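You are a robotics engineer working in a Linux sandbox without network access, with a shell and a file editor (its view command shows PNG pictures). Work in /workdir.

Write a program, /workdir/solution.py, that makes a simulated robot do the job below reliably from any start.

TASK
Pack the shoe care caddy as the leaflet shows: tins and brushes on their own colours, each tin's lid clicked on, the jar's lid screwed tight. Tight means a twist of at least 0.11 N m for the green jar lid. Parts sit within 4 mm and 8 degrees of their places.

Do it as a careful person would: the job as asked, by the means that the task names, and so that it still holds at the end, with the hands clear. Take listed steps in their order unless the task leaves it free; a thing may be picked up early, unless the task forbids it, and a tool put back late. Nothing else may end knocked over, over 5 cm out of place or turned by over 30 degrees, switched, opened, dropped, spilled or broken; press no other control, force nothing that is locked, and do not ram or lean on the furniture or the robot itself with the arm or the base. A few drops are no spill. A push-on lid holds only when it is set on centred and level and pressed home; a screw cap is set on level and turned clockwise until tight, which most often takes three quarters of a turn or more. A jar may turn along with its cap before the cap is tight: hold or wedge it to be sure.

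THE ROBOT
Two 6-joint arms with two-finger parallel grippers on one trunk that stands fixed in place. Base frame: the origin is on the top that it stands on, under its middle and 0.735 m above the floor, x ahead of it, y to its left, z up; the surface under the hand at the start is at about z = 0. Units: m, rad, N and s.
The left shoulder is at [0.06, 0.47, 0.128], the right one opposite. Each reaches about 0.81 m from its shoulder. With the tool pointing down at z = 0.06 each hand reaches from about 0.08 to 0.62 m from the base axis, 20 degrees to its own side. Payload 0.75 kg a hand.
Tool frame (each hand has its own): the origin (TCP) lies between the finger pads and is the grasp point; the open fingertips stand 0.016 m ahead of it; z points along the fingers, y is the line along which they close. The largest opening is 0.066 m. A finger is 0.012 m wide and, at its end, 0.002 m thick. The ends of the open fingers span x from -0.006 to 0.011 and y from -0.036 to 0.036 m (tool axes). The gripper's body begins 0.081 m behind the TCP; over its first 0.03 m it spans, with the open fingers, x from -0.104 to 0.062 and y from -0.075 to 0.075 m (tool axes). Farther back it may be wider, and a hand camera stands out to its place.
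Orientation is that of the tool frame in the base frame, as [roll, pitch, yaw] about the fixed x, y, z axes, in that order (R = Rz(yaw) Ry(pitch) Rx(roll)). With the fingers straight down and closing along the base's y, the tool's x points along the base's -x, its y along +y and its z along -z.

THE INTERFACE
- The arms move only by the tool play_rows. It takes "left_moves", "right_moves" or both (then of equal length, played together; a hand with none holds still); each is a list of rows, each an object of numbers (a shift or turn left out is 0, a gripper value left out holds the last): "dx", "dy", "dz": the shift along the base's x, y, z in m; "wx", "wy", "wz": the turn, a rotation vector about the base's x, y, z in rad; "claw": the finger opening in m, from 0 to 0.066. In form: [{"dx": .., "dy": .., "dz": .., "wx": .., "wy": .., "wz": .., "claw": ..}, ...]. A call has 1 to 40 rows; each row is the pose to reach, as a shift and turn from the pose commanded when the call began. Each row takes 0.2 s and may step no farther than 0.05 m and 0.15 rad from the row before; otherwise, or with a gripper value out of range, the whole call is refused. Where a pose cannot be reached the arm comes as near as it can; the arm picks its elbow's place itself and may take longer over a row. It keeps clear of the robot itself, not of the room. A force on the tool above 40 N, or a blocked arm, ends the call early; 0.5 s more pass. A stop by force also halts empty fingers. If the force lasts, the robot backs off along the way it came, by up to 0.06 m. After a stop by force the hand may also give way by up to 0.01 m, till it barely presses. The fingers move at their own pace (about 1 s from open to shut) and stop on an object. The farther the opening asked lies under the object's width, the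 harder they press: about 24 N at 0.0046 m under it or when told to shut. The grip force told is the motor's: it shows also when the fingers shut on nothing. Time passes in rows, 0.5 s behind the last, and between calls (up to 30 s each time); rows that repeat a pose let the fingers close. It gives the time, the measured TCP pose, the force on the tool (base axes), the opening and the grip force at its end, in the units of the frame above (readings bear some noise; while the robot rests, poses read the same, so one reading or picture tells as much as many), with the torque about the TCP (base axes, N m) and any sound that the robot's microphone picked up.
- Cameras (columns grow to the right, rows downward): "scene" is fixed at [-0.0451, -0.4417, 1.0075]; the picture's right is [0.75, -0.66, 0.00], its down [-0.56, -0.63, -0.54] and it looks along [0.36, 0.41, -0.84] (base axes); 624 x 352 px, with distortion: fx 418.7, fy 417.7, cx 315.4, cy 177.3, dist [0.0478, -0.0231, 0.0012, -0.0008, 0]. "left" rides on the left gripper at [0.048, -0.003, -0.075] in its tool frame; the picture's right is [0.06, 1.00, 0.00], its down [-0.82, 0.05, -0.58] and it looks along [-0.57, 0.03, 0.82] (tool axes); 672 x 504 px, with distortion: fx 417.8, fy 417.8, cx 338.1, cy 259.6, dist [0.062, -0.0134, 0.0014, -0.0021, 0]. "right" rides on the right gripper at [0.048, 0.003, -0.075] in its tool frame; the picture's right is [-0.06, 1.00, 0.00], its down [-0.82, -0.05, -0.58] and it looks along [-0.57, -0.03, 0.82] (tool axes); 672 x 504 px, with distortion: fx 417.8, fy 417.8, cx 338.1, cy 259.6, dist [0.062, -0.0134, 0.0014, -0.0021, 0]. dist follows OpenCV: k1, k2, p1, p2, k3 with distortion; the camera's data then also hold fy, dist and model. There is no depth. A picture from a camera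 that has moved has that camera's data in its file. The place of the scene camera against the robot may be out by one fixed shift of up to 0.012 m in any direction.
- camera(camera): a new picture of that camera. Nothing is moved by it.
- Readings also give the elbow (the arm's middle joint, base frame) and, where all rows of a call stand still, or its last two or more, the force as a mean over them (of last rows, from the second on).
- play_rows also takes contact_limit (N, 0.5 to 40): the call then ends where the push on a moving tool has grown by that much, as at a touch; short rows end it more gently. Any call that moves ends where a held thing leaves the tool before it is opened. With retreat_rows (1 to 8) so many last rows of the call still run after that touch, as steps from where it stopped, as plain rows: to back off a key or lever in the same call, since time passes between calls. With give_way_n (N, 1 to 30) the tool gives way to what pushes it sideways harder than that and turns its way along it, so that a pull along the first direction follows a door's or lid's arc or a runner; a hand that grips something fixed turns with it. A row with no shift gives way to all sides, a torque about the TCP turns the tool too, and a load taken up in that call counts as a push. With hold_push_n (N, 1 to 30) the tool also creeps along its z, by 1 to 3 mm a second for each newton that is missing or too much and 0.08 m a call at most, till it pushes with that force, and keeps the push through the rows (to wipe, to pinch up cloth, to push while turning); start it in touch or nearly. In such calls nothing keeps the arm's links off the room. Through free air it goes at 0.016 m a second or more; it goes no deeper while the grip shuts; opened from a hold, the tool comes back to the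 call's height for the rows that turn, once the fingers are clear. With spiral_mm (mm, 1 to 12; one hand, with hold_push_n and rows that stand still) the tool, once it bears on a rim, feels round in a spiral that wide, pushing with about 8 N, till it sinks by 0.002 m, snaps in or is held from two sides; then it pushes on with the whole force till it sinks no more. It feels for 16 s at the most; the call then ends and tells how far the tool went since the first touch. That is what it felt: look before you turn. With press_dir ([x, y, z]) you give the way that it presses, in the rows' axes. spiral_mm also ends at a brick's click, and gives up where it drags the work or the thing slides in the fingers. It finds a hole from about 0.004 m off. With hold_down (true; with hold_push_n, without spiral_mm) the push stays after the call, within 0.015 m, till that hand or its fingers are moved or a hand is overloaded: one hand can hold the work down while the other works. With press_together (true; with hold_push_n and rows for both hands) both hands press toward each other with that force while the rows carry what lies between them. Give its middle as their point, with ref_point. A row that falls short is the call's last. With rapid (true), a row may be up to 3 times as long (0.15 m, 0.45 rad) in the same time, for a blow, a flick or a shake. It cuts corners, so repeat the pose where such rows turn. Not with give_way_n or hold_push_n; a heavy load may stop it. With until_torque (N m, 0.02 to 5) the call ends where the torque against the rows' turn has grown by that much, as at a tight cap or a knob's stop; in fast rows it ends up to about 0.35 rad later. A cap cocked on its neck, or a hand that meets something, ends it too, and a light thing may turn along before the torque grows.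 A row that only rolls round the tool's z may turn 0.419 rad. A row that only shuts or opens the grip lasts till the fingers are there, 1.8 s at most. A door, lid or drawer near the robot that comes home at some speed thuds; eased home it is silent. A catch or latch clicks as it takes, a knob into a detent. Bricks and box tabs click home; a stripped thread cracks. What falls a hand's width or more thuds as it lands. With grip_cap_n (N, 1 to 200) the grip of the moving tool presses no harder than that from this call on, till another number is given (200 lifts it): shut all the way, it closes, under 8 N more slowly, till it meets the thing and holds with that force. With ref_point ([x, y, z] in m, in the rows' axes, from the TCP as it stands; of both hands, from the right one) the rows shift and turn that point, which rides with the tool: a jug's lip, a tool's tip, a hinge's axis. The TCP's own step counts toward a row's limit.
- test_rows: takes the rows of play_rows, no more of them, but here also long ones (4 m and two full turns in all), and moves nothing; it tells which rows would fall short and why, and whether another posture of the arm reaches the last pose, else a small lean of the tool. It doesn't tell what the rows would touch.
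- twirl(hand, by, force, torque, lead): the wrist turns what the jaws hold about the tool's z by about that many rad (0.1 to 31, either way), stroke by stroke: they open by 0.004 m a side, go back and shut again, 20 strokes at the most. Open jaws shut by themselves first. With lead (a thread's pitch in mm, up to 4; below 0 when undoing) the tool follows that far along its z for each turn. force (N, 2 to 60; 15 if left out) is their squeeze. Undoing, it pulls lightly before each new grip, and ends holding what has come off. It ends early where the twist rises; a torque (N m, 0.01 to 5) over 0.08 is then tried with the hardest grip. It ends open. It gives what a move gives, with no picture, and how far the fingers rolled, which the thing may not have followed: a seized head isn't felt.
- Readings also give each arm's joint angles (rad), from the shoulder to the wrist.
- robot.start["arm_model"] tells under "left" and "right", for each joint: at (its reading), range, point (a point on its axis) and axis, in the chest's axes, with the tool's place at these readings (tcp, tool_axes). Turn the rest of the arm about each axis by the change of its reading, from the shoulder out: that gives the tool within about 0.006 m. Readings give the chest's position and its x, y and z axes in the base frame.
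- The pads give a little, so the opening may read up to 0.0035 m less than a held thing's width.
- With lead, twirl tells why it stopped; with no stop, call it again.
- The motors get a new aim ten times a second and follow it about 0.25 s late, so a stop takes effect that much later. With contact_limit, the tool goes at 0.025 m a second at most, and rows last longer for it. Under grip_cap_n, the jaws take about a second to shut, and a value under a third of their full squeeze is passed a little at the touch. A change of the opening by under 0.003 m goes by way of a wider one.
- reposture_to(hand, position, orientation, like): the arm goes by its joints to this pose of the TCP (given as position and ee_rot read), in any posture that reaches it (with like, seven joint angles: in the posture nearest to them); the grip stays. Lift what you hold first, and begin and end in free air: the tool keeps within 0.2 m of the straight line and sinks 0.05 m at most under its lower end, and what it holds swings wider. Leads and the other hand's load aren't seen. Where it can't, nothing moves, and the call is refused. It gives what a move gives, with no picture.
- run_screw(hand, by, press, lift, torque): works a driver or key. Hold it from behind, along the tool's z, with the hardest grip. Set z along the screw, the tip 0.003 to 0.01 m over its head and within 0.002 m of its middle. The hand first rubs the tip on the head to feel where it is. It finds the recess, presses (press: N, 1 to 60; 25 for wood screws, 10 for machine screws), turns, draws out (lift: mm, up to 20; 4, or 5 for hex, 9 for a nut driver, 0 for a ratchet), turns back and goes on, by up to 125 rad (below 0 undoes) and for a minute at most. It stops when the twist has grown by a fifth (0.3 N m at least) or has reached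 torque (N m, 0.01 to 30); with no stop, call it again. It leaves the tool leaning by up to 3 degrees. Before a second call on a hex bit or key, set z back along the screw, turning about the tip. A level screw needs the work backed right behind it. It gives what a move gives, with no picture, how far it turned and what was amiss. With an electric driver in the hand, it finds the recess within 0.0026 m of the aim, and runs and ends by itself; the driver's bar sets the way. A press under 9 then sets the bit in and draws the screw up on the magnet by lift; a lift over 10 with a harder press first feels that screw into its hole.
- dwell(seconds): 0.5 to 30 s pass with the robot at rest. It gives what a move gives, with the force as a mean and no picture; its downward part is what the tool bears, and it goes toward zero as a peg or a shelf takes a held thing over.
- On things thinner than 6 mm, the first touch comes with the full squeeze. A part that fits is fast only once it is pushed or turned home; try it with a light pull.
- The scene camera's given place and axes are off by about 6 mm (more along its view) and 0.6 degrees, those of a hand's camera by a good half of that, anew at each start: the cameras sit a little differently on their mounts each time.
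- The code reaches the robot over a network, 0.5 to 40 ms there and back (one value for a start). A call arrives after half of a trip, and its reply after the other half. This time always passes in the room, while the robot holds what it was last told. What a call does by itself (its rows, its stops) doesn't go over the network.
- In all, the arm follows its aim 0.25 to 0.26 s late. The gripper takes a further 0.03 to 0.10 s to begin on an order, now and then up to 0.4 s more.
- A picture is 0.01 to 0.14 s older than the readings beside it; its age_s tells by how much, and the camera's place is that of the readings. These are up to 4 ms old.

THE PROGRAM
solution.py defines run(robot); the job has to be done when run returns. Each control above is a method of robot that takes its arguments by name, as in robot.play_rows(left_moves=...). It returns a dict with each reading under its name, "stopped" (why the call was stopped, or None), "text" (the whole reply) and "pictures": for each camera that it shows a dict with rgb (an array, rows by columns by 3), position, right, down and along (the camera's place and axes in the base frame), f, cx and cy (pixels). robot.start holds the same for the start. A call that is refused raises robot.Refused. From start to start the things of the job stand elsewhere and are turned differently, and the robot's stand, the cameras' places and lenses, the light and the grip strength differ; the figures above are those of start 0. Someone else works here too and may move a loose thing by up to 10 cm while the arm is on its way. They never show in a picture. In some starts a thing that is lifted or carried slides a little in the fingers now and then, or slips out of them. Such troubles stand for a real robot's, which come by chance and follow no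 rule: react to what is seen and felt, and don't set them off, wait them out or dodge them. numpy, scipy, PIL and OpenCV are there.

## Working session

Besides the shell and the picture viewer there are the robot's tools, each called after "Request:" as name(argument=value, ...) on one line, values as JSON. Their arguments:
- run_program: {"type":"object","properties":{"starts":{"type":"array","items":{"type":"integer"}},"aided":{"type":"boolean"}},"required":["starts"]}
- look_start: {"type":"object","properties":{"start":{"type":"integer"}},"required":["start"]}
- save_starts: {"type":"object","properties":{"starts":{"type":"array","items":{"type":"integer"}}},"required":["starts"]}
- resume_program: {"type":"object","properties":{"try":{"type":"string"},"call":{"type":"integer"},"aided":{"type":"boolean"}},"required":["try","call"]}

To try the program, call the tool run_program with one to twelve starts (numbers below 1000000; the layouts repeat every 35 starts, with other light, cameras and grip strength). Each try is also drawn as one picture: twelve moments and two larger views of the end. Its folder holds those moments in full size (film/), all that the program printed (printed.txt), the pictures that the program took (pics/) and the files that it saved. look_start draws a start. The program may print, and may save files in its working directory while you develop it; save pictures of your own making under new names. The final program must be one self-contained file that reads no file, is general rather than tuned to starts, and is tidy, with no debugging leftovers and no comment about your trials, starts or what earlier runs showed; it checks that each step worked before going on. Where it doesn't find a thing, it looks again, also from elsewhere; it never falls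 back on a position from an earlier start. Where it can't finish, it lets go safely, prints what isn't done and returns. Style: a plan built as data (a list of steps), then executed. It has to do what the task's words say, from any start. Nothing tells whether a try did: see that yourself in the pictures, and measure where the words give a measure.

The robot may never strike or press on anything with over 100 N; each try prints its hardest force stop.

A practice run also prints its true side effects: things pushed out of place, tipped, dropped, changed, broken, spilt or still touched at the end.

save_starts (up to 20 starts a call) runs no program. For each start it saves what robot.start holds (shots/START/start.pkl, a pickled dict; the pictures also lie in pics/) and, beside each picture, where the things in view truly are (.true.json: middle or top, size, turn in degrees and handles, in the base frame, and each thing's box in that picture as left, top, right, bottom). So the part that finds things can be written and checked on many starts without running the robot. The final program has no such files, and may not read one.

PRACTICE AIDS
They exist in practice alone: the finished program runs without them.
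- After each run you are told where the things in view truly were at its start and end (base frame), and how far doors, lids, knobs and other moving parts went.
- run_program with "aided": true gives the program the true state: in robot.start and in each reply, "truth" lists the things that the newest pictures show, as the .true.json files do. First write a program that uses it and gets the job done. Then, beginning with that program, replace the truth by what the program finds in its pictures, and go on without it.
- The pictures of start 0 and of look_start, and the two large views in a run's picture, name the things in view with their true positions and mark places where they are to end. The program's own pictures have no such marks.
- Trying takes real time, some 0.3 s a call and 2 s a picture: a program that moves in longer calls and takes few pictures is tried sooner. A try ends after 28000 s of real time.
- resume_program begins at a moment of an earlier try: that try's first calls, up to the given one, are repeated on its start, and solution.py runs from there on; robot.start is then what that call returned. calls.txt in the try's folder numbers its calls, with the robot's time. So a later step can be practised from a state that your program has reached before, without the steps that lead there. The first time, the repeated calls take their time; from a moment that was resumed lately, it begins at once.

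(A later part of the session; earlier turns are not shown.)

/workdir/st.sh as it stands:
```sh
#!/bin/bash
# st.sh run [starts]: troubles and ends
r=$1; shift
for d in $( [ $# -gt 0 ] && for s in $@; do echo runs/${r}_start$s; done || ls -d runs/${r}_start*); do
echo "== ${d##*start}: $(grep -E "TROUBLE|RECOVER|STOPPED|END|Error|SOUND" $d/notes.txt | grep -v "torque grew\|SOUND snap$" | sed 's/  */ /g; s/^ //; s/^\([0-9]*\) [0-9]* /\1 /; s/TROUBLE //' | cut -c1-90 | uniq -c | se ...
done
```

Request:
run_program(starts=[147,148,149,150,151,152,153,154,155,156,157,158])

```text
start 147: the program ran to its end; ended at 1420 s after 604 calls; force stops 0; side effects: none; picture: runs/038_start147/film.png
truly, at the start (base frame, m): red wax tin middle [0.332, 0.415, 0.019], turned 28.0 degrees; blue wax tin middle [0.2, 0.372, 0.017], turned -7.0 degrees; yellow wax tin middle [0.457, 0.294, 0.019], turned 150.0 degrees; shoe cream jar middle [0.191, 0.169, 0.03], turned 165.0 degrees; black travel brush middle [0.232, -0.21, 0.025], turned -81.0 degrees; beige travel brush middle [0.436, -0.404, 0.024], turned 113.0 degrees; dauber brush middle [0.322, -0.311, 0.06], turned 146.0 degrees; dauber brush middle [0.525, -0.253, 0.06], turned 83.0 degrees; pocket horn middle [0.449, -0.299, 0.072], turned -90.0 degrees; suede eraser middle [0.168, -0.052, 0.01], turned 97.0 degrees; proofing stick middle [0.514, -0.132, 0.047], turned 73.0 degrees; red wax lid middle [0.48, 0.443, 0.013], turned 109.0 degrees; blue wax lid middle [0.227, 0.447, 0.013], turned -172.0 degrees; yellow wax lid middle [0.369, 0.26, 0.013], turned -23.0 degrees; green jar lid middle [0.597, 0.319, 0.007], turned 18.0 degrees; shoe care caddy middle [0.358, 0.042, 0.031], turned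 -90.0 degrees
truly, at the end (base frame, m): red wax tin middle [0.299, 0.158, 0.033], turned -22.0 degrees; blue wax tin middle [0.299, 0.083, 0.033], turned 151.0 degrees; yellow wax tin middle [0.298, 0.008, 0.033], turned 102.0 degrees; shoe cream jar middle [0.299, -0.072, 0.047], turned -92.0 degrees; black travel brush middle [0.368, 0.122, 0.039], turned -90.0 degrees; beige travel brush middle [0.369, -0.034, 0.039], turned 90.0 degrees; dauber brush middle [0.433, 0.171, 0.074], turned -131.0 degrees; dauber brush middle [0.433, 0.112, 0.074], turned 178.0 degrees; pocket horn middle [0.432, 0.051, 0.082], turned -90.0 degrees; suede eraser middle [0.433, -0.017, 0.051], turned -91.0 degrees; proofing stick middle [0.433, -0.084, 0.061], turned 82.0 degrees; red wax lid middle [0.299, 0.158, 0.042], turned 90.0 degrees; blue wax lid middle [0.299, 0.083, 0.041], turned 79.0 degrees; yellow wax lid middle [0.298, 0.009, 0.042], turned -50.0 degrees; green jar lid middle [0.299, -0.072, 0.067], turned 153.0 degrees; drying block middle [0.452, -0.243, 0.023], turned -90.0 degrees
The red lid has clicked on.
The blue lid has clicked on.
Setback: stopped in row 8 (left hand): the held thing left the tool; the commanded pose is now the measured one
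The yellow lid has clicked on.
The jar lid has taken 0.22 and 0.25 N m.

start 148: the program ran to its end; ended at 1396 s after 590 calls; force stops 0; side effects: none; picture: runs/038_start148/film.png
truly, at the start (base frame, m): red wax tin middle [0.411, 0.444, 0.019], turned 158.0 degrees; blue wax tin middle [0.403, 0.57, 0.011], turned 150.0 degrees; yellow wax tin middle [0.237, 0.441, 0.019], turned 135.0 degrees; shoe cream jar middle [0.457, 0.26, 0.033], turned -153.0 degrees; black travel brush middle [0.292, -0.218, 0.025], turned -88.0 degrees; beige travel brush middle [0.205, -0.36, 0.025], turned -41.0 degrees; dauber brush middle [0.379, -0.152, 0.06], turned -45.0 degrees; dauber brush middle [0.31, -0.323, 0.06], turned -131.0 degrees; pocket horn middle [0.449, -0.299, 0.072], turned -90.0 degrees; suede eraser middle [0.511, -0.203, 0.037], turned -134.0 degrees; red wax lid middle [0.202, 0.144, 0.012], turned -107.0 degrees; blue wax lid middle [0.201, 0.316, 0.011], turned -115.0 degrees; yellow wax lid middle [0.299, 0.264, 0.013], turned -60.0 degrees; green jar lid middle [0.532, 0.381, 0.013], turned 105.0 degrees; shoe care caddy middle [0.358, 0.042, 0.031], turned -90.0 degrees; blue work board middle [0.367, 0.042, 0.004], turned -90.0 degrees
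truly, at the end (base frame, m): red wax tin middle [0.299, 0.158, 0.033], turned 54.0 degrees; blue wax tin middle [0.299, 0.083, 0.033], turned 74.0 degrees; yellow wax tin middle [0.3, 0.007, 0.033], turned 87.0 degrees; shoe cream jar middle [0.3, -0.073, 0.047], turned -92.0 degrees; black travel brush middle [0.37, 0.119, 0.039], turned 90.0 degrees; beige travel brush middle [0.369, -0.035, 0.039], turned -90.0 degrees; dauber brush middle [0.433, 0.113, 0.074], turned -84.0 degrees; dauber brush middle [0.434, 0.171, 0.074], turned -143.0 degrees; pocket horn middle [0.433, 0.05, 0.082], turned -90.0 degrees; suede eraser middle [0.433, -0.019, 0.051], turned -90.0 degrees; proofing stick middle [0.434, -0.083, 0.061], turned 111.0 degrees; red wax lid middle [0.299, 0.158, 0.041], turned -65.0 degrees; blue wax lid middle [0.299, 0.083, 0.042], turned 17.0 degrees; yellow wax lid middle [0.3, 0.007, 0.042], turned -113.0 degrees; green jar lid middle [0.3, -0.073, 0.067], turned -167.0 degrees; drying block middle [0.453, -0.243, 0.023], turned -89.0 degrees
The red lid has clicked on.
The blue lid has clicked on.
The yellow lid has clicked on.
Setback: jar lid is not tight
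The jar lid has taken 0.28 and 0.25 N m.

start 149: the program ran to its end; ended at 1272 s after 533 calls; force stops 0; side effects: none; picture: runs/038_start149/film.png
truly, at the start (base frame, m): red wax tin middle [0.319, 0.575, 0.011], turned 99.0 degrees; blue wax tin middle [0.214, 0.316, 0.019], turned -117.0 degrees; yellow wax tin middle [0.192, 0.134, 0.016], turned 13.0 degrees; shoe cream jar middle [0.428, 0.316, 0.033], turned 131.0 degrees; black travel brush middle [0.345, -0.193, 0.025], turned -171.0 degrees; beige travel brush middle [0.211, -0.353, 0.025], turned -154.0 degrees; dauber brush middle [0.315, -0.413, 0.052], turned 84.0 degrees; dauber brush middle [0.42, -0.45, 0.01], turned -174.0 degrees; pocket horn middle [0.449, -0.299, 0.072], turned -90.0 degrees; suede eraser middle [0.571, -0.302, 0.01], turned -81.0 degrees; proofing stick middle [0.514, -0.229, 0.047], turned -166.0 degrees; red wax lid middle [0.563, 0.328, 0.005], turned 39.0 degrees; blue wax lid middle [0.378, 0.458, 0.013], turned -90.0 degrees; yellow wax lid middle [0.331, 0.324, 0.013], turned -93.0 degrees; green jar lid middle [0.477, 0.411, 0.015], turned -96.0 degrees; shoe care caddy middle [0.358, 0.042, 0.031], turned -90.0 degrees
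truly, at the end (base frame, m): red wax tin middle [0.298, 0.157, 0.033], turned 8.0 degrees; blue wax tin middle [0.299, 0.082, 0.033], turned -109.0 degrees; yellow wax tin middle [0.298, 0.007, 0.033], turned 41.0 degrees; shoe cream jar middle [0.299, -0.073, 0.047], turned 88.0 degrees; black travel brush middle [0.368, 0.121, 0.039], turned 90.0 degrees; beige travel brush middle [0.369, -0.035, 0.039], turned -90.0 degrees; dauber brush middle [0.434, 0.112, 0.074], turned -58.0 degrees; dauber brush middle [0.433, 0.171, 0.074], turned -34.0 degrees; pocket horn middle [0.431, 0.049, 0.082], turned -90.0 degrees; suede eraser middle [0.433, -0.018, 0.051], turned -89.0 degrees; proofing stick middle [0.432, -0.084, 0.061], turned 170.0 degrees; red wax lid middle [0.298, 0.157, 0.042], turned -80.0 degrees; blue wax lid middle [0.299, 0.083, 0.042], turned -143.0 degrees; yellow wax lid middle [0.298, 0.006, 0.042], turned 151.0 degrees; green jar lid middle [0.299, -0.073, 0.067], turned -145.0 degrees; drying block middle [0.453, -0.243, 0.023], turned -89.0 degrees
Setback: black brush is not where it was
The red lid has clicked on.
The blue lid has clicked on.
The yellow lid has clicked on.
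The jar lid has taken 0.23 and 0.21 N m.

start 150: the program ran to its end; ended at 1195 s after 488 calls; force stops 0; side effects: none; picture: runs/038_start150/film.png
truly, at the start (base frame, m): red wax tin middle [0.465, 0.321, 0.019], turned -73.0 degrees; blue wax tin middle [0.141, 0.083, 0.016], turned -154.0 degrees; yellow wax tin middle [0.338, 0.311, 0.019], turned 40.0 degrees; shoe cream jar middle [0.432, 0.394, 0.033], turned -86.0 degrees; black travel brush middle [0.328, -0.475, 0.017], turned -9.0 degrees; beige travel brush middle [0.269, -0.319, 0.025], turned 163.0 degrees; dauber brush middle [0.358, -0.404, 0.06], turned -1.0 degrees; dauber brush middle [0.231, -0.228, 0.06], turned 139.0 degrees; pocket horn middle [0.399, -0.349, 0.072], turned -90.0 degrees; suede eraser middle [0.46, -0.34, 0.037], turned -13.0 degrees; proofing stick middle [0.435, -0.085, 0.047], turned -165.0 degrees; red wax lid middle [0.142, 0.279, 0.01], turned -31.0 degrees; blue wax lid middle [0.25, 0.312, 0.013], turned 30.0 degrees; yellow wax lid middle [0.144, -0.023, 0.01], turned 33.0 degrees; green jar lid middle [0.227, 0.451, 0.011], turned 135.0 degrees; shoe care caddy middle [0.308, -0.008, 0.031], turned -90.0 degrees
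truly, at the end (base frame, m): red wax tin middle [0.249, 0.106, 0.033], turned -175.0 degrees; blue wax tin middle [0.248, 0.032, 0.033], turned -118.0 degrees; yellow wax tin middle [0.249, -0.044, 0.033], turned -102.0 degrees; shoe cream jar middle [0.249, -0.124, 0.047], turned 88.0 degrees; black travel brush middle [0.32, 0.07, 0.039], turned 90.0 degrees; beige travel brush middle [0.319, -0.087, 0.039], turned 90.0 degrees; dauber brush middle [0.384, 0.061, 0.074], turned -104.0 degrees; dauber brush middle [0.384, 0.119, 0.074], turned -60.0 degrees; pocket horn middle [0.381, -0.001, 0.082], turned -91.0 degrees; suede eraser middle [0.382, -0.069, 0.051], turned -90.0 degrees; proofing stick middle [0.383, -0.135, 0.061], turned -176.0 degrees; red wax lid middle [0.249, 0.106, 0.041], turned 128.0 degrees; blue wax lid middle [0.248, 0.032, 0.041], turned 69.0 degrees; yellow wax lid middle [0.249, -0.044, 0.041], turned 7.0 degrees; green jar lid middle [0.249, -0.124, 0.067], turned 146.0 degrees; drying block middle [0.402, -0.293, 0.023], turned -90.0 degrees
The red lid has clicked on.
The blue lid has clicked on.
The yellow lid has clicked on.
The jar lid has taken 0.22 and 0.24 N m.

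start 151: the program ran to its end; ended at 1229 s after 523 calls; force stops 0; side effects: none; picture: runs/038_start151/film.png
truly, at the start (base frame, m): red wax tin middle [0.288, 0.49, 0.017], turned 31.0 degrees; blue wax tin middle [0.439, 0.339, 0.019], turned 160.0 degrees; yellow wax tin middle [0.209, 0.354, 0.019], turned -92.0 degrees; shoe cream jar middle [0.192, 0.433, 0.03], turned 173.0 degrees; black travel brush middle [0.211, -0.355, 0.025], turned -133.0 degrees; beige travel brush middle [0.364, -0.218, 0.025], turned -88.0 degrees; dauber brush middle [0.226, -0.137, 0.06], turned 151.0 degrees; dauber brush middle [0.413, -0.355, 0.06], turned -79.0 degrees; pocket horn middle [0.449, -0.299, 0.072], turned -90.0 degrees; suede eraser middle [0.343, -0.349, 0.037], turned -88.0 degrees; proofing stick middle [0.509, -0.198, 0.047], turned 94.0 degrees; red wax lid middle [0.214, 0.113, 0.013], turned 162.0 degrees; blue wax lid middle [0.414, 0.531, 0.005], turned 13.0 degrees; yellow wax lid middle [0.337, 0.383, 0.013], turned 152.0 degrees; green jar lid middle [0.539, 0.417, 0.012], turned -120.0 degrees; drying block middle [0.452, -0.243, 0.023], turned -90.0 degrees
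truly, at the end (base frame, m): red wax tin middle [0.298, 0.156, 0.033], turned -89.0 degrees; blue wax tin middle [0.299, 0.081, 0.033], turned 145.0 degrees; yellow wax tin middle [0.299, 0.006, 0.033], turned -161.0 degrees; shoe cream jar middle [0.298, -0.073, 0.047], turned -92.0 degrees; black travel brush middle [0.368, 0.121, 0.039], turned 90.0 degrees; beige travel brush middle [0.368, -0.035, 0.039], turned -90.0 degrees; dauber brush middle [0.433, 0.169, 0.074], turned -164.0 degrees; dauber brush middle [0.433, 0.111, 0.074], turned 12.0 degrees; pocket horn middle [0.431, 0.049, 0.082], turned -90.0 degrees; suede eraser middle [0.432, -0.019, 0.051], turned 90.0 degrees; proofing stick middle [0.432, -0.085, 0.061], turned 80.0 degrees; red wax lid middle [0.298, 0.157, 0.042], turned 163.0 degrees; blue wax lid middle [0.299, 0.081, 0.041], turned -70.0 degrees; yellow wax lid middle [0.299, 0.006, 0.041], turned 103.0 degrees; green jar lid middle [0.298, -0.073, 0.067], turned -32.0 degrees; drying block middle [0.452, -0.243, 0.023], turned -90.0 degrees
The red lid has clicked on.
The blue lid has clicked on.
The yellow lid has clicked on.
The jar lid has taken 0.32 and 0.25 N m.

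start 152: the program ran to its end; ended at 1399 s after 571 calls; force stops 0; side effects: none; picture: runs/038_start152/film.png
truly, at the start (base frame, m): red wax tin middle [0.366, 0.569, 0.011], turned -5.0 degrees; blue wax tin middle [0.457, 0.261, 0.019], turned -19.0 degrees; yellow wax tin middle [0.204, 0.159, 0.018], turned -174.0 degrees; shoe cream jar middle [0.501, -0.021, 0.033], turned -124.0 degrees; black travel brush middle [0.29, -0.416, 0.023], turned -75.0 degrees; beige travel brush middle [0.385, -0.221, 0.025], turned -88.0 degrees; dauber brush middle [0.309, -0.199, 0.06], turned 121.0 degrees; dauber brush middle [0.473, -0.385, 0.06], turned -173.0 degrees; pocket horn middle [0.449, -0.299, 0.072], turned -90.0 degrees; suede eraser middle [0.158, -0.31, 0.01], turned 66.0 degrees; proofing stick middle [0.418, -0.389, 0.047], turned 70.0 degrees; red wax lid middle [0.432, 0.428, 0.013], turned -97.0 degrees; blue wax lid middle [0.197, 0.328, 0.011], turned -130.0 degrees; yellow wax lid middle [0.328, 0.427, 0.013], turned 90.0 degrees; shoe care caddy middle [0.358, 0.042, 0.031], turned -90.0 degrees; blue work board middle [0.367, 0.042, 0.004], turned -90.0 degrees
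truly, at the end (base frame, m): red wax tin middle [0.299, 0.158, 0.033], turned -92.0 degrees; blue wax tin middle [0.299, 0.082, 0.033], turned -23.0 degrees; yellow wax tin middle [0.3, 0.007, 0.033], turned -101.0 degrees; shoe cream jar middle [0.299, -0.073, 0.047], turned 88.0 degrees; black travel brush middle [0.369, 0.12, 0.039], turned 90.0 degrees; beige travel brush middle [0.368, -0.036, 0.039], turned -90.0 degrees; dauber brush middle [0.434, 0.169, 0.074], turned 168.0 degrees; dauber brush middle [0.432, 0.112, 0.074], turned -80.0 degrees; pocket horn middle [0.431, 0.05, 0.082], turned -89.0 degrees; suede eraser middle [0.433, -0.017, 0.051], turned -90.0 degrees; proofing stick middle [0.434, -0.085, 0.061], turned 57.0 degrees; red wax lid middle [0.299, 0.158, 0.042], turned -99.0 degrees; blue wax lid middle [0.299, 0.082, 0.041], turned -152.0 degrees; yellow wax lid middle [0.3, 0.007, 0.041], turned 88.0 degrees; green jar lid middle [0.299, -0.073, 0.067], turned 105.0 degrees; drying block middle [0.452, -0.243, 0.023], turned -90.0 degrees
Setback: black brush is not where it was
Setback: stopped in row 13 (left hand): the held thing left the tool; the commanded pose is now the measured one
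The red lid has clicked on.
The blue lid has clicked on.
The yellow lid has clicked on.
The jar lid has taken 0.22 and 0.27 N m.

start 153: the program ran to its end; ended at 1273 s after 551 calls; force stops 0; side effects: none; picture: runs/038_start153/film.png
truly, at the start (base frame, m): red wax tin middle [0.447, 0.451, 0.019], turned -167.0 degrees; blue wax tin middle [0.385, 0.363, 0.019], turned 29.0 degrees; yellow wax tin middle [0.19, 0.314, 0.015], turned -172.0 degrees; shoe cream jar middle [0.614, 0.334, 0.025], turned 16.0 degrees; black travel brush middle [0.19, -0.251, 0.023], turned 58.0 degrees; beige travel brush middle [0.512, -0.252, 0.025], turned -90.0 degrees; dauber brush middle [0.38, -0.434, 0.052], turned -21.0 degrees; dauber brush middle [0.566, -0.198, 0.052], turned 122.0 degrees; pocket horn middle [0.449, -0.299, 0.072], turned -90.0 degrees; proofing stick middle [0.279, -0.397, 0.047], turned -36.0 degrees; red wax lid middle [0.355, 0.481, 0.013], turned -134.0 degrees; blue wax lid middle [0.204, 0.231, 0.012], turned 71.0 degrees; yellow wax lid middle [0.256, 0.436, 0.013], turned -50.0 degrees; green jar lid middle [0.319, 0.236, 0.015], turned -180.0 degrees; shoe care caddy middle [0.358, 0.042, 0.031], turned -90.0 degrees; blue work board middle [0.367, 0.042, 0.004], turned -90.0 degrees
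truly, at the end (base frame, m): red wax tin middle [0.299, 0.158, 0.033], turned 67.0 degrees; blue wax tin middle [0.3, 0.082, 0.033], turned -12.0 degrees; yellow wax tin middle [0.3, 0.007, 0.033], turned -42.0 degrees; shoe cream jar middle [0.3, -0.072, 0.047], turned -2.0 degrees; black travel brush middle [0.369, 0.121, 0.039], turned 90.0 degrees; beige travel brush middle [0.369, -0.036, 0.039], turned -90.0 degrees; dauber brush middle [0.433, 0.113, 0.074], turned 107.0 degrees; dauber brush middle [0.434, 0.171, 0.074], turned 170.0 degrees; pocket horn middle [0.433, 0.05, 0.082], turned -89.0 degrees; suede eraser middle [0.433, -0.018, 0.051], turned 90.0 degrees; proofing stick middle [0.434, -0.084, 0.061], turned 1.0 degrees; red wax lid middle [0.299, 0.158, 0.041], turned -150.0 degrees; blue wax lid middle [0.3, 0.082, 0.042], turned -169.0 degrees; yellow wax lid middle [0.3, 0.006, 0.042], turned -161.0 degrees; green jar lid middle [0.3, -0.072, 0.067], turned -149.0 degrees; drying block middle [0.452, -0.243, 0.023], turned -90.0 degrees
The red lid has clicked on.
The blue lid has clicked on.
The yellow lid has clicked on.
The jar lid has taken 0.29 and 0.24 N m.

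start 154: the program ran to its end; ended at 1506 s after 621 calls; force stops 0; side effects: none; picture: runs/038_start154/film.png
truly, at the start (base frame, m): red wax tin middle [0.531, 0.407, 0.018], turned 128.0 degrees; blue wax tin middle [0.191, 0.151, 0.016], turned 38.0 degrees; yellow wax tin middle [0.433, 0.401, 0.019], turned -89.0 degrees; shoe cream jar middle [0.565, 0.302, 0.025], turned -107.0 degrees; black travel brush middle [0.198, -0.17, 0.023], turned 104.0 degrees; beige travel brush middle [0.364, -0.218, 0.025], turned -88.0 degrees; dauber brush middle [0.386, -0.387, 0.06], turned -35.0 degrees; dauber brush middle [0.56, -0.239, 0.052], turned 156.0 degrees; pocket horn middle [0.449, -0.299, 0.072], turned -90.0 degrees; suede eraser middle [0.292, -0.435, 0.01], turned 136.0 degrees; proofing stick middle [0.472, -0.358, 0.047], turned -23.0 degrees; red wax lid middle [0.226, 0.37, 0.013], turned -172.0 degrees; blue wax lid middle [0.345, 0.326, 0.013], turned -110.0 degrees; yellow wax lid middle [0.339, 0.534, 0.005], turned 16.0 degrees; green jar lid middle [0.505, 0.184, 0.015], turned 147.0 degrees; drying block middle [0.452, -0.243, 0.023], turned -90.0 degrees
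truly, at the end (base frame, m): red wax tin middle [0.298, 0.159, 0.033], turned 12.0 degrees; blue wax tin middle [0.298, 0.083, 0.033], turned 63.0 degrees; yellow wax tin middle [0.299, 0.008, 0.033], turned -147.0 degrees; shoe cream jar middle [0.298, -0.072, 0.047], turned -92.0 degrees; black travel brush middle [0.368, 0.122, 0.039], turned 90.0 degrees; beige travel brush middle [0.368, -0.034, 0.039], turned -90.0 degrees; dauber brush middle [0.432, 0.113, 0.074], turned 52.0 degrees; dauber brush middle [0.432, 0.17, 0.074], turned -124.0 degrees; pocket horn middle [0.431, 0.05, 0.082], turned -89.0 degrees; suede eraser middle [0.432, -0.018, 0.051], turned -90.0 degrees; proofing stick middle [0.432, -0.084, 0.061], turned -40.0 degrees; red wax lid middle [0.298, 0.159, 0.042], turned -144.0 degrees; blue wax lid middle [0.298, 0.083, 0.042], turned -55.0 degrees; yellow wax lid middle [0.299, 0.008, 0.041], turned -65.0 degrees; green jar lid middle [0.298, -0.072, 0.067], turned -123.0 degrees; drying block middle [0.452, -0.243, 0.023], turned -90.0 degrees
Setback: stopped in row 12 (right hand): the held thing left the tool; the commanded pose is now the measured one
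Setback: stopped in row 10 (right hand): the held thing left the tool; the commanded pose is now the measured one
The red lid has clicked on.
The blue lid has clicked on.
The yellow lid has clicked on.
The jar lid has taken 0.21 and 0.24 N m.

start 155: the program ran to its end; ended at 1297 s after 532 calls; force stops 0; side effects: none; picture: runs/038_start155/film.png
truly, at the start (base frame, m): red wax tin middle [0.44, 0.493, 0.011], turned 33.0 degrees; blue wax tin middle [0.351, 0.199, 0.019], turned 137.0 degrees; yellow wax tin middle [0.163, 0.313, 0.019], turned -103.0 degrees; shoe cream jar middle [0.557, 0.263, 0.025], turned -40.0 degrees; black travel brush middle [0.326, -0.488, 0.021], turned -44.0 degrees; beige travel brush middle [0.158, -0.261, 0.025], turned -60.0 degrees; dauber brush middle [0.453, -0.293, 0.06], turned 38.0 degrees; pocket horn middle [0.399, -0.349, 0.072], turned -90.0 degrees; suede eraser middle [0.324, -0.33, 0.037], turned -167.0 degrees; proofing stick middle [0.329, -0.267, 0.047], turned -149.0 degrees; red wax lid middle [0.279, 0.293, 0.013], turned 24.0 degrees; blue wax lid middle [0.208, 0.503, 0.005], turned -74.0 degrees; yellow wax lid middle [0.474, 0.385, 0.013], turned 80.0 degrees; green jar lid middle [0.443, 0.243, 0.015], turned 62.0 degrees; shoe care caddy middle [0.308, -0.008, 0.031], turned -90.0 degrees; blue work board middle [0.317, -0.008, 0.004], turned -90.0 degrees
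truly, at the end (base frame, m): red wax tin middle [0.248, 0.107, 0.033], turned -45.0 degrees; blue wax tin middle [0.248, 0.032, 0.033], turned 108.0 degrees; yellow wax tin middle [0.249, -0.044, 0.033], turned 52.0 degrees; shoe cream jar middle [0.249, -0.124, 0.047], turned -92.0 degrees; black travel brush middle [0.319, 0.068, 0.039], turned 90.0 degrees; beige travel brush middle [0.318, -0.088, 0.039], turned -90.0 degrees; dauber brush middle [0.383, 0.12, 0.074], turned 94.0 degrees; dauber brush middle [0.383, 0.061, 0.074], turned -147.0 degrees; pocket horn middle [0.381, 0.0, 0.082], turned -91.0 degrees; suede eraser middle [0.382, -0.069, 0.051], turned 90.0 degrees; proofing stick middle [0.383, -0.134, 0.061], turned -137.0 degrees; red wax lid middle [0.248, 0.107, 0.041], turned 28.0 degrees; blue wax lid middle [0.248, 0.031, 0.042], turned 73.0 degrees; yellow wax lid middle [0.249, -0.044, 0.041], turned -116.0 degrees; green jar lid middle [0.249, -0.124, 0.067], turned -83.0 degrees; drying block middle [0.402, -0.293, 0.023], turned -90.0 degrees
The red lid has clicked on.
The blue lid has clicked on.
The yellow lid has clicked on.
The jar lid has taken 0.23 and 0.25 N m.

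start 156: the program ran to its end; ended at 1428 s after 585 calls; force stops 0; side effects: none; picture: runs/038_start156/film.png
truly, at the start (base frame, m): red wax tin middle [0.487, 0.439, 0.019], turned 153.0 degrees; blue wax tin middle [0.211, 0.085, 0.019], turned 91.0 degrees; yellow wax tin middle [0.213, 0.223, 0.019], turned -57.0 degrees; shoe cream jar middle [0.306, 0.347, 0.033], turned -151.0 degrees; black travel brush middle [0.356, -0.197, 0.025], turned -80.0 degrees; beige travel brush middle [0.191, -0.239, 0.023], turned 121.0 degrees; dauber brush middle [0.543, -0.224, 0.052], turned -169.0 degrees; dauber brush middle [0.299, -0.421, 0.052], turned 11.0 degrees; pocket horn middle [0.449, -0.299, 0.072], turned -90.0 degrees; suede eraser middle [0.159, -0.085, 0.02], turned -176.0 degrees; proofing stick middle [0.58, -0.283, 0.013], turned 93.0 degrees; red wax lid middle [0.283, 0.561, 0.005], turned -103.0 degrees; blue wax lid middle [0.388, 0.365, 0.013], turned -12.0 degrees; yellow wax lid middle [0.568, 0.321, 0.005], turned -94.0 degrees; green jar lid middle [0.308, 0.417, 0.015], turned 76.0 degrees; drying block middle [0.452, -0.243, 0.023], turned -90.0 degrees
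truly, at the end (base frame, m): red wax tin middle [0.298, 0.158, 0.033], turned 88.0 degrees; blue wax tin middle [0.298, 0.083, 0.033], turned 104.0 degrees; yellow wax tin middle [0.298, 0.007, 0.033], turned -55.0 degrees; shoe cream jar middle [0.299, -0.073, 0.047], turned -2.0 degrees; black travel brush middle [0.369, 0.121, 0.039], turned 90.0 degrees; beige travel brush middle [0.368, -0.036, 0.039], turned 90.0 degrees; dauber brush middle [0.433, 0.112, 0.074], turned 148.0 degrees; dauber brush middle [0.433, 0.171, 0.074], turned 101.0 degrees; pocket horn middle [0.431, 0.049, 0.082], turned -90.0 degrees; suede eraser middle [0.433, -0.018, 0.051], turned 89.0 degrees; proofing stick middle [0.432, -0.084, 0.061], turned -139.0 degrees; red wax lid middle [0.298, 0.158, 0.041], turned 172.0 degrees; blue wax lid middle [0.298, 0.083, 0.041], turned -30.0 degrees; yellow wax lid middle [0.298, 0.007, 0.041], turned -177.0 degrees; green jar lid middle [0.299, -0.073, 0.067], turned 40.0 degrees; drying block middle [0.451, -0.243, 0.023], turned -90.0 degrees
The red lid has clicked on.
The blue lid has clicked on.
The yellow lid has clicked on.
The jar lid has taken 0.29 and 0.22 N m.

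start 157: the program ran to its end; ended at 1327 s after 542 calls; force stops 0; side effects: none; picture: runs/038_start157/film.png
truly, at the start (base frame, m): red wax tin middle [0.354, 0.212, 0.019], turned 155.0 degrees; blue wax tin middle [0.591, 0.366, 0.011], turned -62.0 degrees; yellow wax tin middle [0.452, 0.113, 0.019], turned -103.0 degrees; shoe cream jar middle [0.317, 0.379, 0.033], turned -71.0 degrees; black travel brush middle [0.5, -0.354, 0.017], turned 88.0 degrees; beige travel brush middle [0.283, -0.262, 0.025], turned -175.0 degrees; dauber brush middle [0.457, -0.217, 0.06], turned 9.0 degrees; dauber brush middle [0.147, -0.159, 0.052], turned 124.0 degrees; pocket horn middle [0.399, -0.349, 0.072], turned -90.0 degrees; suede eraser middle [0.159, -0.273, 0.037], turned -53.0 degrees; proofing stick middle [0.278, -0.502, 0.039], turned 74.0 degrees; red wax lid middle [0.372, 0.453, 0.009], turned -76.0 degrees; blue wax lid middle [0.214, 0.34, 0.013], turned -39.0 degrees; yellow wax lid middle [0.236, 0.443, 0.01], turned 10.0 degrees; green jar lid middle [0.401, 0.352, 0.015], turned 166.0 degrees; shoe care caddy middle [0.308, -0.008, 0.031], turned -90.0 degrees
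truly, at the end (base frame, m): red wax tin middle [0.249, 0.108, 0.033], turned 113.0 degrees; blue wax tin middle [0.248, 0.032, 0.033], turned -103.0 degrees; yellow wax tin middle [0.249, -0.043, 0.033], turned 61.0 degrees; shoe cream jar middle [0.248, -0.123, 0.047], turned -2.0 degrees; black travel brush middle [0.318, 0.07, 0.039], turned -91.0 degrees; beige travel brush middle [0.318, -0.085, 0.039], turned 90.0 degrees; dauber brush middle [0.382, 0.062, 0.074], turned 170.0 degrees; dauber brush middle [0.383, 0.119, 0.074], turned 163.0 degrees; pocket horn middle [0.381, -0.001, 0.082], turned -90.0 degrees; suede eraser middle [0.382, -0.068, 0.051], turned 90.0 degrees; proofing stick middle [0.383, -0.134, 0.061], turned 109.0 degrees; red wax lid middle [0.249, 0.108, 0.041], turned -136.0 degrees; blue wax lid middle [0.248, 0.032, 0.041], turned -59.0 degrees; yellow wax lid middle [0.249, -0.043, 0.042], turned 169.0 degrees; green jar lid middle [0.248, -0.123, 0.067], turned -136.0 degrees; drying block middle [0.402, -0.293, 0.023], turned -90.0 degrees
The red lid has clicked on.
The blue lid has clicked on.
The yellow lid has clicked on.
The jar lid has taken 0.23 and 0.24 N m.

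start 158: the program ran to its end; ended at 1363 s after 570 calls; force stops 0; side effects: none; picture: runs/038_start158/film.png
truly, at the start (base frame, m): red wax tin middle [0.15, 0.236, 0.017], turned -162.0 degrees; blue wax tin middle [0.532, 0.297, 0.011], turned 171.0 degrees; yellow wax tin middle [0.151, 0.31, 0.017], turned -83.0 degrees; shoe cream jar middle [0.341, 0.391, 0.033], turned -146.0 degrees; black travel brush middle [0.187, -0.275, 0.025], turned -178.0 degrees; beige travel brush middle [0.318, -0.476, 0.017], turned 3.0 degrees; dauber brush middle [0.435, -0.499, 0.01], turned -5.0 degrees; dauber brush middle [0.496, -0.27, 0.052], turned 119.0 degrees; pocket horn middle [0.399, -0.349, 0.072], turned -90.0 degrees; suede eraser middle [0.177, -0.381, 0.037], turned -104.0 degrees; proofing stick middle [0.234, -0.325, 0.047], turned 102.0 degrees; red wax lid middle [0.421, 0.419, 0.013], turned 31.0 degrees; blue wax lid middle [0.304, 0.285, 0.013], turned -73.0 degrees; yellow wax lid middle [0.16, -0.004, 0.013], turned 1.0 degrees; green jar lid middle [0.382, 0.301, 0.015], turned -149.0 degrees; shoe care caddy middle [0.308, -0.008, 0.031], turned -90.0 degrees
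truly, at the end (base frame, m): red wax tin middle [0.248, 0.109, 0.033], turned 4.0 degrees; blue wax tin middle [0.249, 0.034, 0.033], turned 71.0 degrees; yellow wax tin middle [0.249, -0.042, 0.033], turned 118.0 degrees; shoe cream jar middle [0.249, -0.122, 0.047], turned -2.0 degrees; black travel brush middle [0.32, 0.071, 0.039], turned 90.0 degrees; beige travel brush middle [0.319, -0.083, 0.039], turned 90.0 degrees; dauber brush middle [0.384, 0.122, 0.074], turned 43.0 degrees; dauber brush middle [0.384, 0.063, 0.074], turned 96.0 degrees; pocket horn middle [0.382, 0.002, 0.082], turned -90.0 degrees; suede eraser middle [0.383, -0.067, 0.051], turned -90.0 degrees; proofing stick middle [0.383, -0.132, 0.061], turned 117.0 degrees; red wax lid middle [0.248, 0.109, 0.042], turned -52.0 degrees; blue wax lid middle [0.249, 0.034, 0.042], turned -50.0 degrees; yellow wax lid middle [0.249, -0.042, 0.041], turned -92.0 degrees; green jar lid middle [0.249, -0.122, 0.067], turned 164.0 degrees; drying block middle [0.403, -0.293, 0.023], turned -89.0 degrees
Setback: stopped in row 13 (right hand): the held thing left the tool; the commanded pose is now the measured one
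Setback: yellow tin is not in the fingers
The red lid has clicked on.
The blue lid has clicked on.
The yellow lid has clicked on.
The jar lid has taken 0.22 and 0.39 N m.
```

```bash
cd /workdir && cat dev.cfg && ls runs | tail -14 && ./st.sh 038 | cut -c1-170; grep -nE "creep|twisted|STEP (screw|place jar)|TROUBLE|refit.*jar lid" runs/038_start148/notes.txt | cut -c1-170 | tail -80
```

```text
dict()
037_start141
037_start145
038_start147
038_start148
038_start149
038_start150
038_start151
038_start152
038_start153
038_start154
038_start155
038_start156
038_start157
038_start158
== 147: 426 STOPPED stopped in row 8 (left hand): the held thing left the tool; the commanded pose;426 stopped in row 8 (left hand): the held thing left the tool; the com
== 148: 476 jar lid is not tight;590 END cpu 99.91; The red lid has clicked on.;The blue lid has clicked on.;The yellow lid has clicked on.;Setback: jar lid is not tight;
== 149: 235 black brush is not where it was;533 END cpu 90.27; Setback: black brush is not where it was;The red lid has clicked on.;The blue lid has clicked on.;The yello
== 150: 488 END cpu 94.63; The red lid has clicked on.;The blue lid has clicked on.;The yellow lid has clicked on.;The jar lid has taken 0.22 and 0.24 N m.;
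== 151: 523 END cpu 84.73; The red lid has clicked on.;The blue lid has clicked on.;The yellow lid has clicked on.;The jar lid has taken 0.32 and 0.25 N m.;
== 152: 238 black brush is not where it was;335 STOPPED stopped in row 13 (left hand): the held thing left the tool; the commanded pos;335 stopped in row 13 (left hand): 
== 153: 551 END cpu 86.24; The red lid has clicked on.;The blue lid has clicked on.;The yellow lid has clicked on.;The jar lid has taken 0.29 and 0.24 N m.;
== 154: 272 STOPPED stopped in row 12 (right hand): the held thing left the tool; the commanded po;272 stopped in row 12 (right hand): the held thing left the tool; the c
== 155: 532 END cpu 95.91; The red lid has clicked on.;The blue lid has clicked on.;The yellow lid has clicked on.;The jar lid has taken 0.23 and 0.25 N m.;
== 156: 585 END cpu 111.49; The red lid has clicked on.;The blue lid has clicked on.;The yellow lid has clicked on.;The jar lid has taken 0.29 and 0.22 N m.;
== 157: 542 END cpu 94.88; The red lid has clicked on.;The blue lid has clicked on.;The yellow lid has clicked on.;The jar lid has taken 0.23 and 0.24 N m.;
== 158: 59 STOPPED stopped in row 13 (right hand): the held thing left the tool; the commanded pos;59 stopped in row 13 (right hand): the held thing left the tool; the co
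278: 398   932 STEP place jar
299: 425   998 STEP place jar lid
301: 427  1004     refit p139 jar lid cad 0.00 sh 0.80 od 2.75 move [ 1.2  1.1 -0.   0.   0.2 -7.2] 
311: 443  1044     refit p144 jar lid cad 0.94 sh 0.73 od 2.39 move [ -0.    0.2  -0.8 124.5  35.2   1.2] 
312: 443  1044 STEP screw jar lid
313: 447  1059     refit p145 jar lid cad 0.98 sh 0.75 od 2.46 move [  0.1  -0.5  -0.4  16.6 -10.2   0.5] 
315: 452  1074    creep piece -2.45 0.034 40.00
316: 453  1076    creep piece -2.14 0.020 40.00
317: 454  1079    creep piece -1.85 0.000 40.00
318: 455  1081    creep piece -1.54 0.012 40.00
319: 456  1083    creep piece -1.25 0.008 40.30
320: 457  1086    creep piece -0.94 0.038 40.30
321: 458  1089    creep piece -0.65 0.022 40.30
322: 459  1092    creep piece -0.34 0.009 40.30
323: 460  1094    creep piece -0.05 0.000 40.30
324: 461  1096    creep piece 0.26 0.012 40.30
325: 462  1098    creep piece 0.55 0.006 40.30
326: 463  1101    creep piece 0.85 0.058 40.00
327: 464  1104    creep piece 1.16 0.037 40.00
328: 465  1106    creep piece 1.45 0.007 39.80
329: 466  1108    creep piece 1.75 0.011 39.80
330: 467  1110    creep piece 2.05 0.025 39.80
331: 468  1113    creep piece 2.35 0.093 39.80
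332: 469  1115    creep piece 2.59 0.042 39.80
333: 469  1115 twisted None 2.59 0.000 39.80 [ -57.7 -115.5   79.9]
334: 472  1120     refit p146 jar lid cad 0.62 sh 0.81 od 2.62 move [-8.7  2.2  8.2 13.7 29.1 55.8] 
335: 476  1130 TROUBLE jar lid is not tight
347: 486  1153 STEP place jar
386: 535  1258 STEP place jar lid
387: 540  1273 STEP screw jar lid
388: 542  1278     refit p177 jar lid cad 0.93 sh 0.77 od 2.32 move [ 0.1  0.6 -0.8 20.6  5.4  1.1] 
390: 547  1292    creep piece -2.46 0.061 40.30
391: 548  1294    creep piece -2.15 0.023 40.30
392: 549  1297    creep piece -1.86 0.024 40.30
393: 550  1299    creep piece -1.56 0.077 40.30
394: 551  1301    creep piece -1.26 0.060 40.30
395: 552  1303    creep piece -0.96 0.011 40.30
396: 553  1306    creep piece -0.66 0.034 40.30
397: 554  1309    creep piece -0.36 0.004 40.30
398: 555  1312    creep piece -0.06 0.070 40.30
399: 556  1316    creep piece 0.24 0.021 40.30
400: 557  1318    creep piece 0.54 0.028 40.30
401: 558  1321    creep piece 0.84 0.025 40.30
402: 559  1324    creep piece 1.13 0.121 40.30
403: 560  1327    creep piece 1.44 0.281 40.00
404: 560  1327 twisted None 1.44 0.281 40.00 [ -59.6 -114.7   79.2]
405: 563  1332     refit p178 jar lid cad 0.96 sh 0.80 od 2.63 move [  0.3  -0.    0.  -35.7 -43.1  12.6] 
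406: 566  1340     refit p179 jar lid cad 0.96 sh 0.89 od 2.52 move [ 0.1 -0.1  0.3  4.8 -1.6 -1.6] 
409: 571  1354    creep piece -2.69 0.068 39.80
410: 572  1355    creep -2670.00 -2663.00 0.048 39.80
411: 573  1356    creep -2653.00 -2638.00 0.080 39.80
412: 574  1358    creep -2634.00 -2613.00 0.197 39.80
413: 575  1359    creep -2608.00 -2588.00 0.254 39.80
414: 575  1359 twisted None -2.61 0.254 39.80 [ -58.3 -115.1   79.9]
415: 578  1364     refit p180 jar lid cad 0.94 sh 0.78 od 2.52 move [-0.4 -0.  -0.5 -1.3 -2.3 -3.2] 
```

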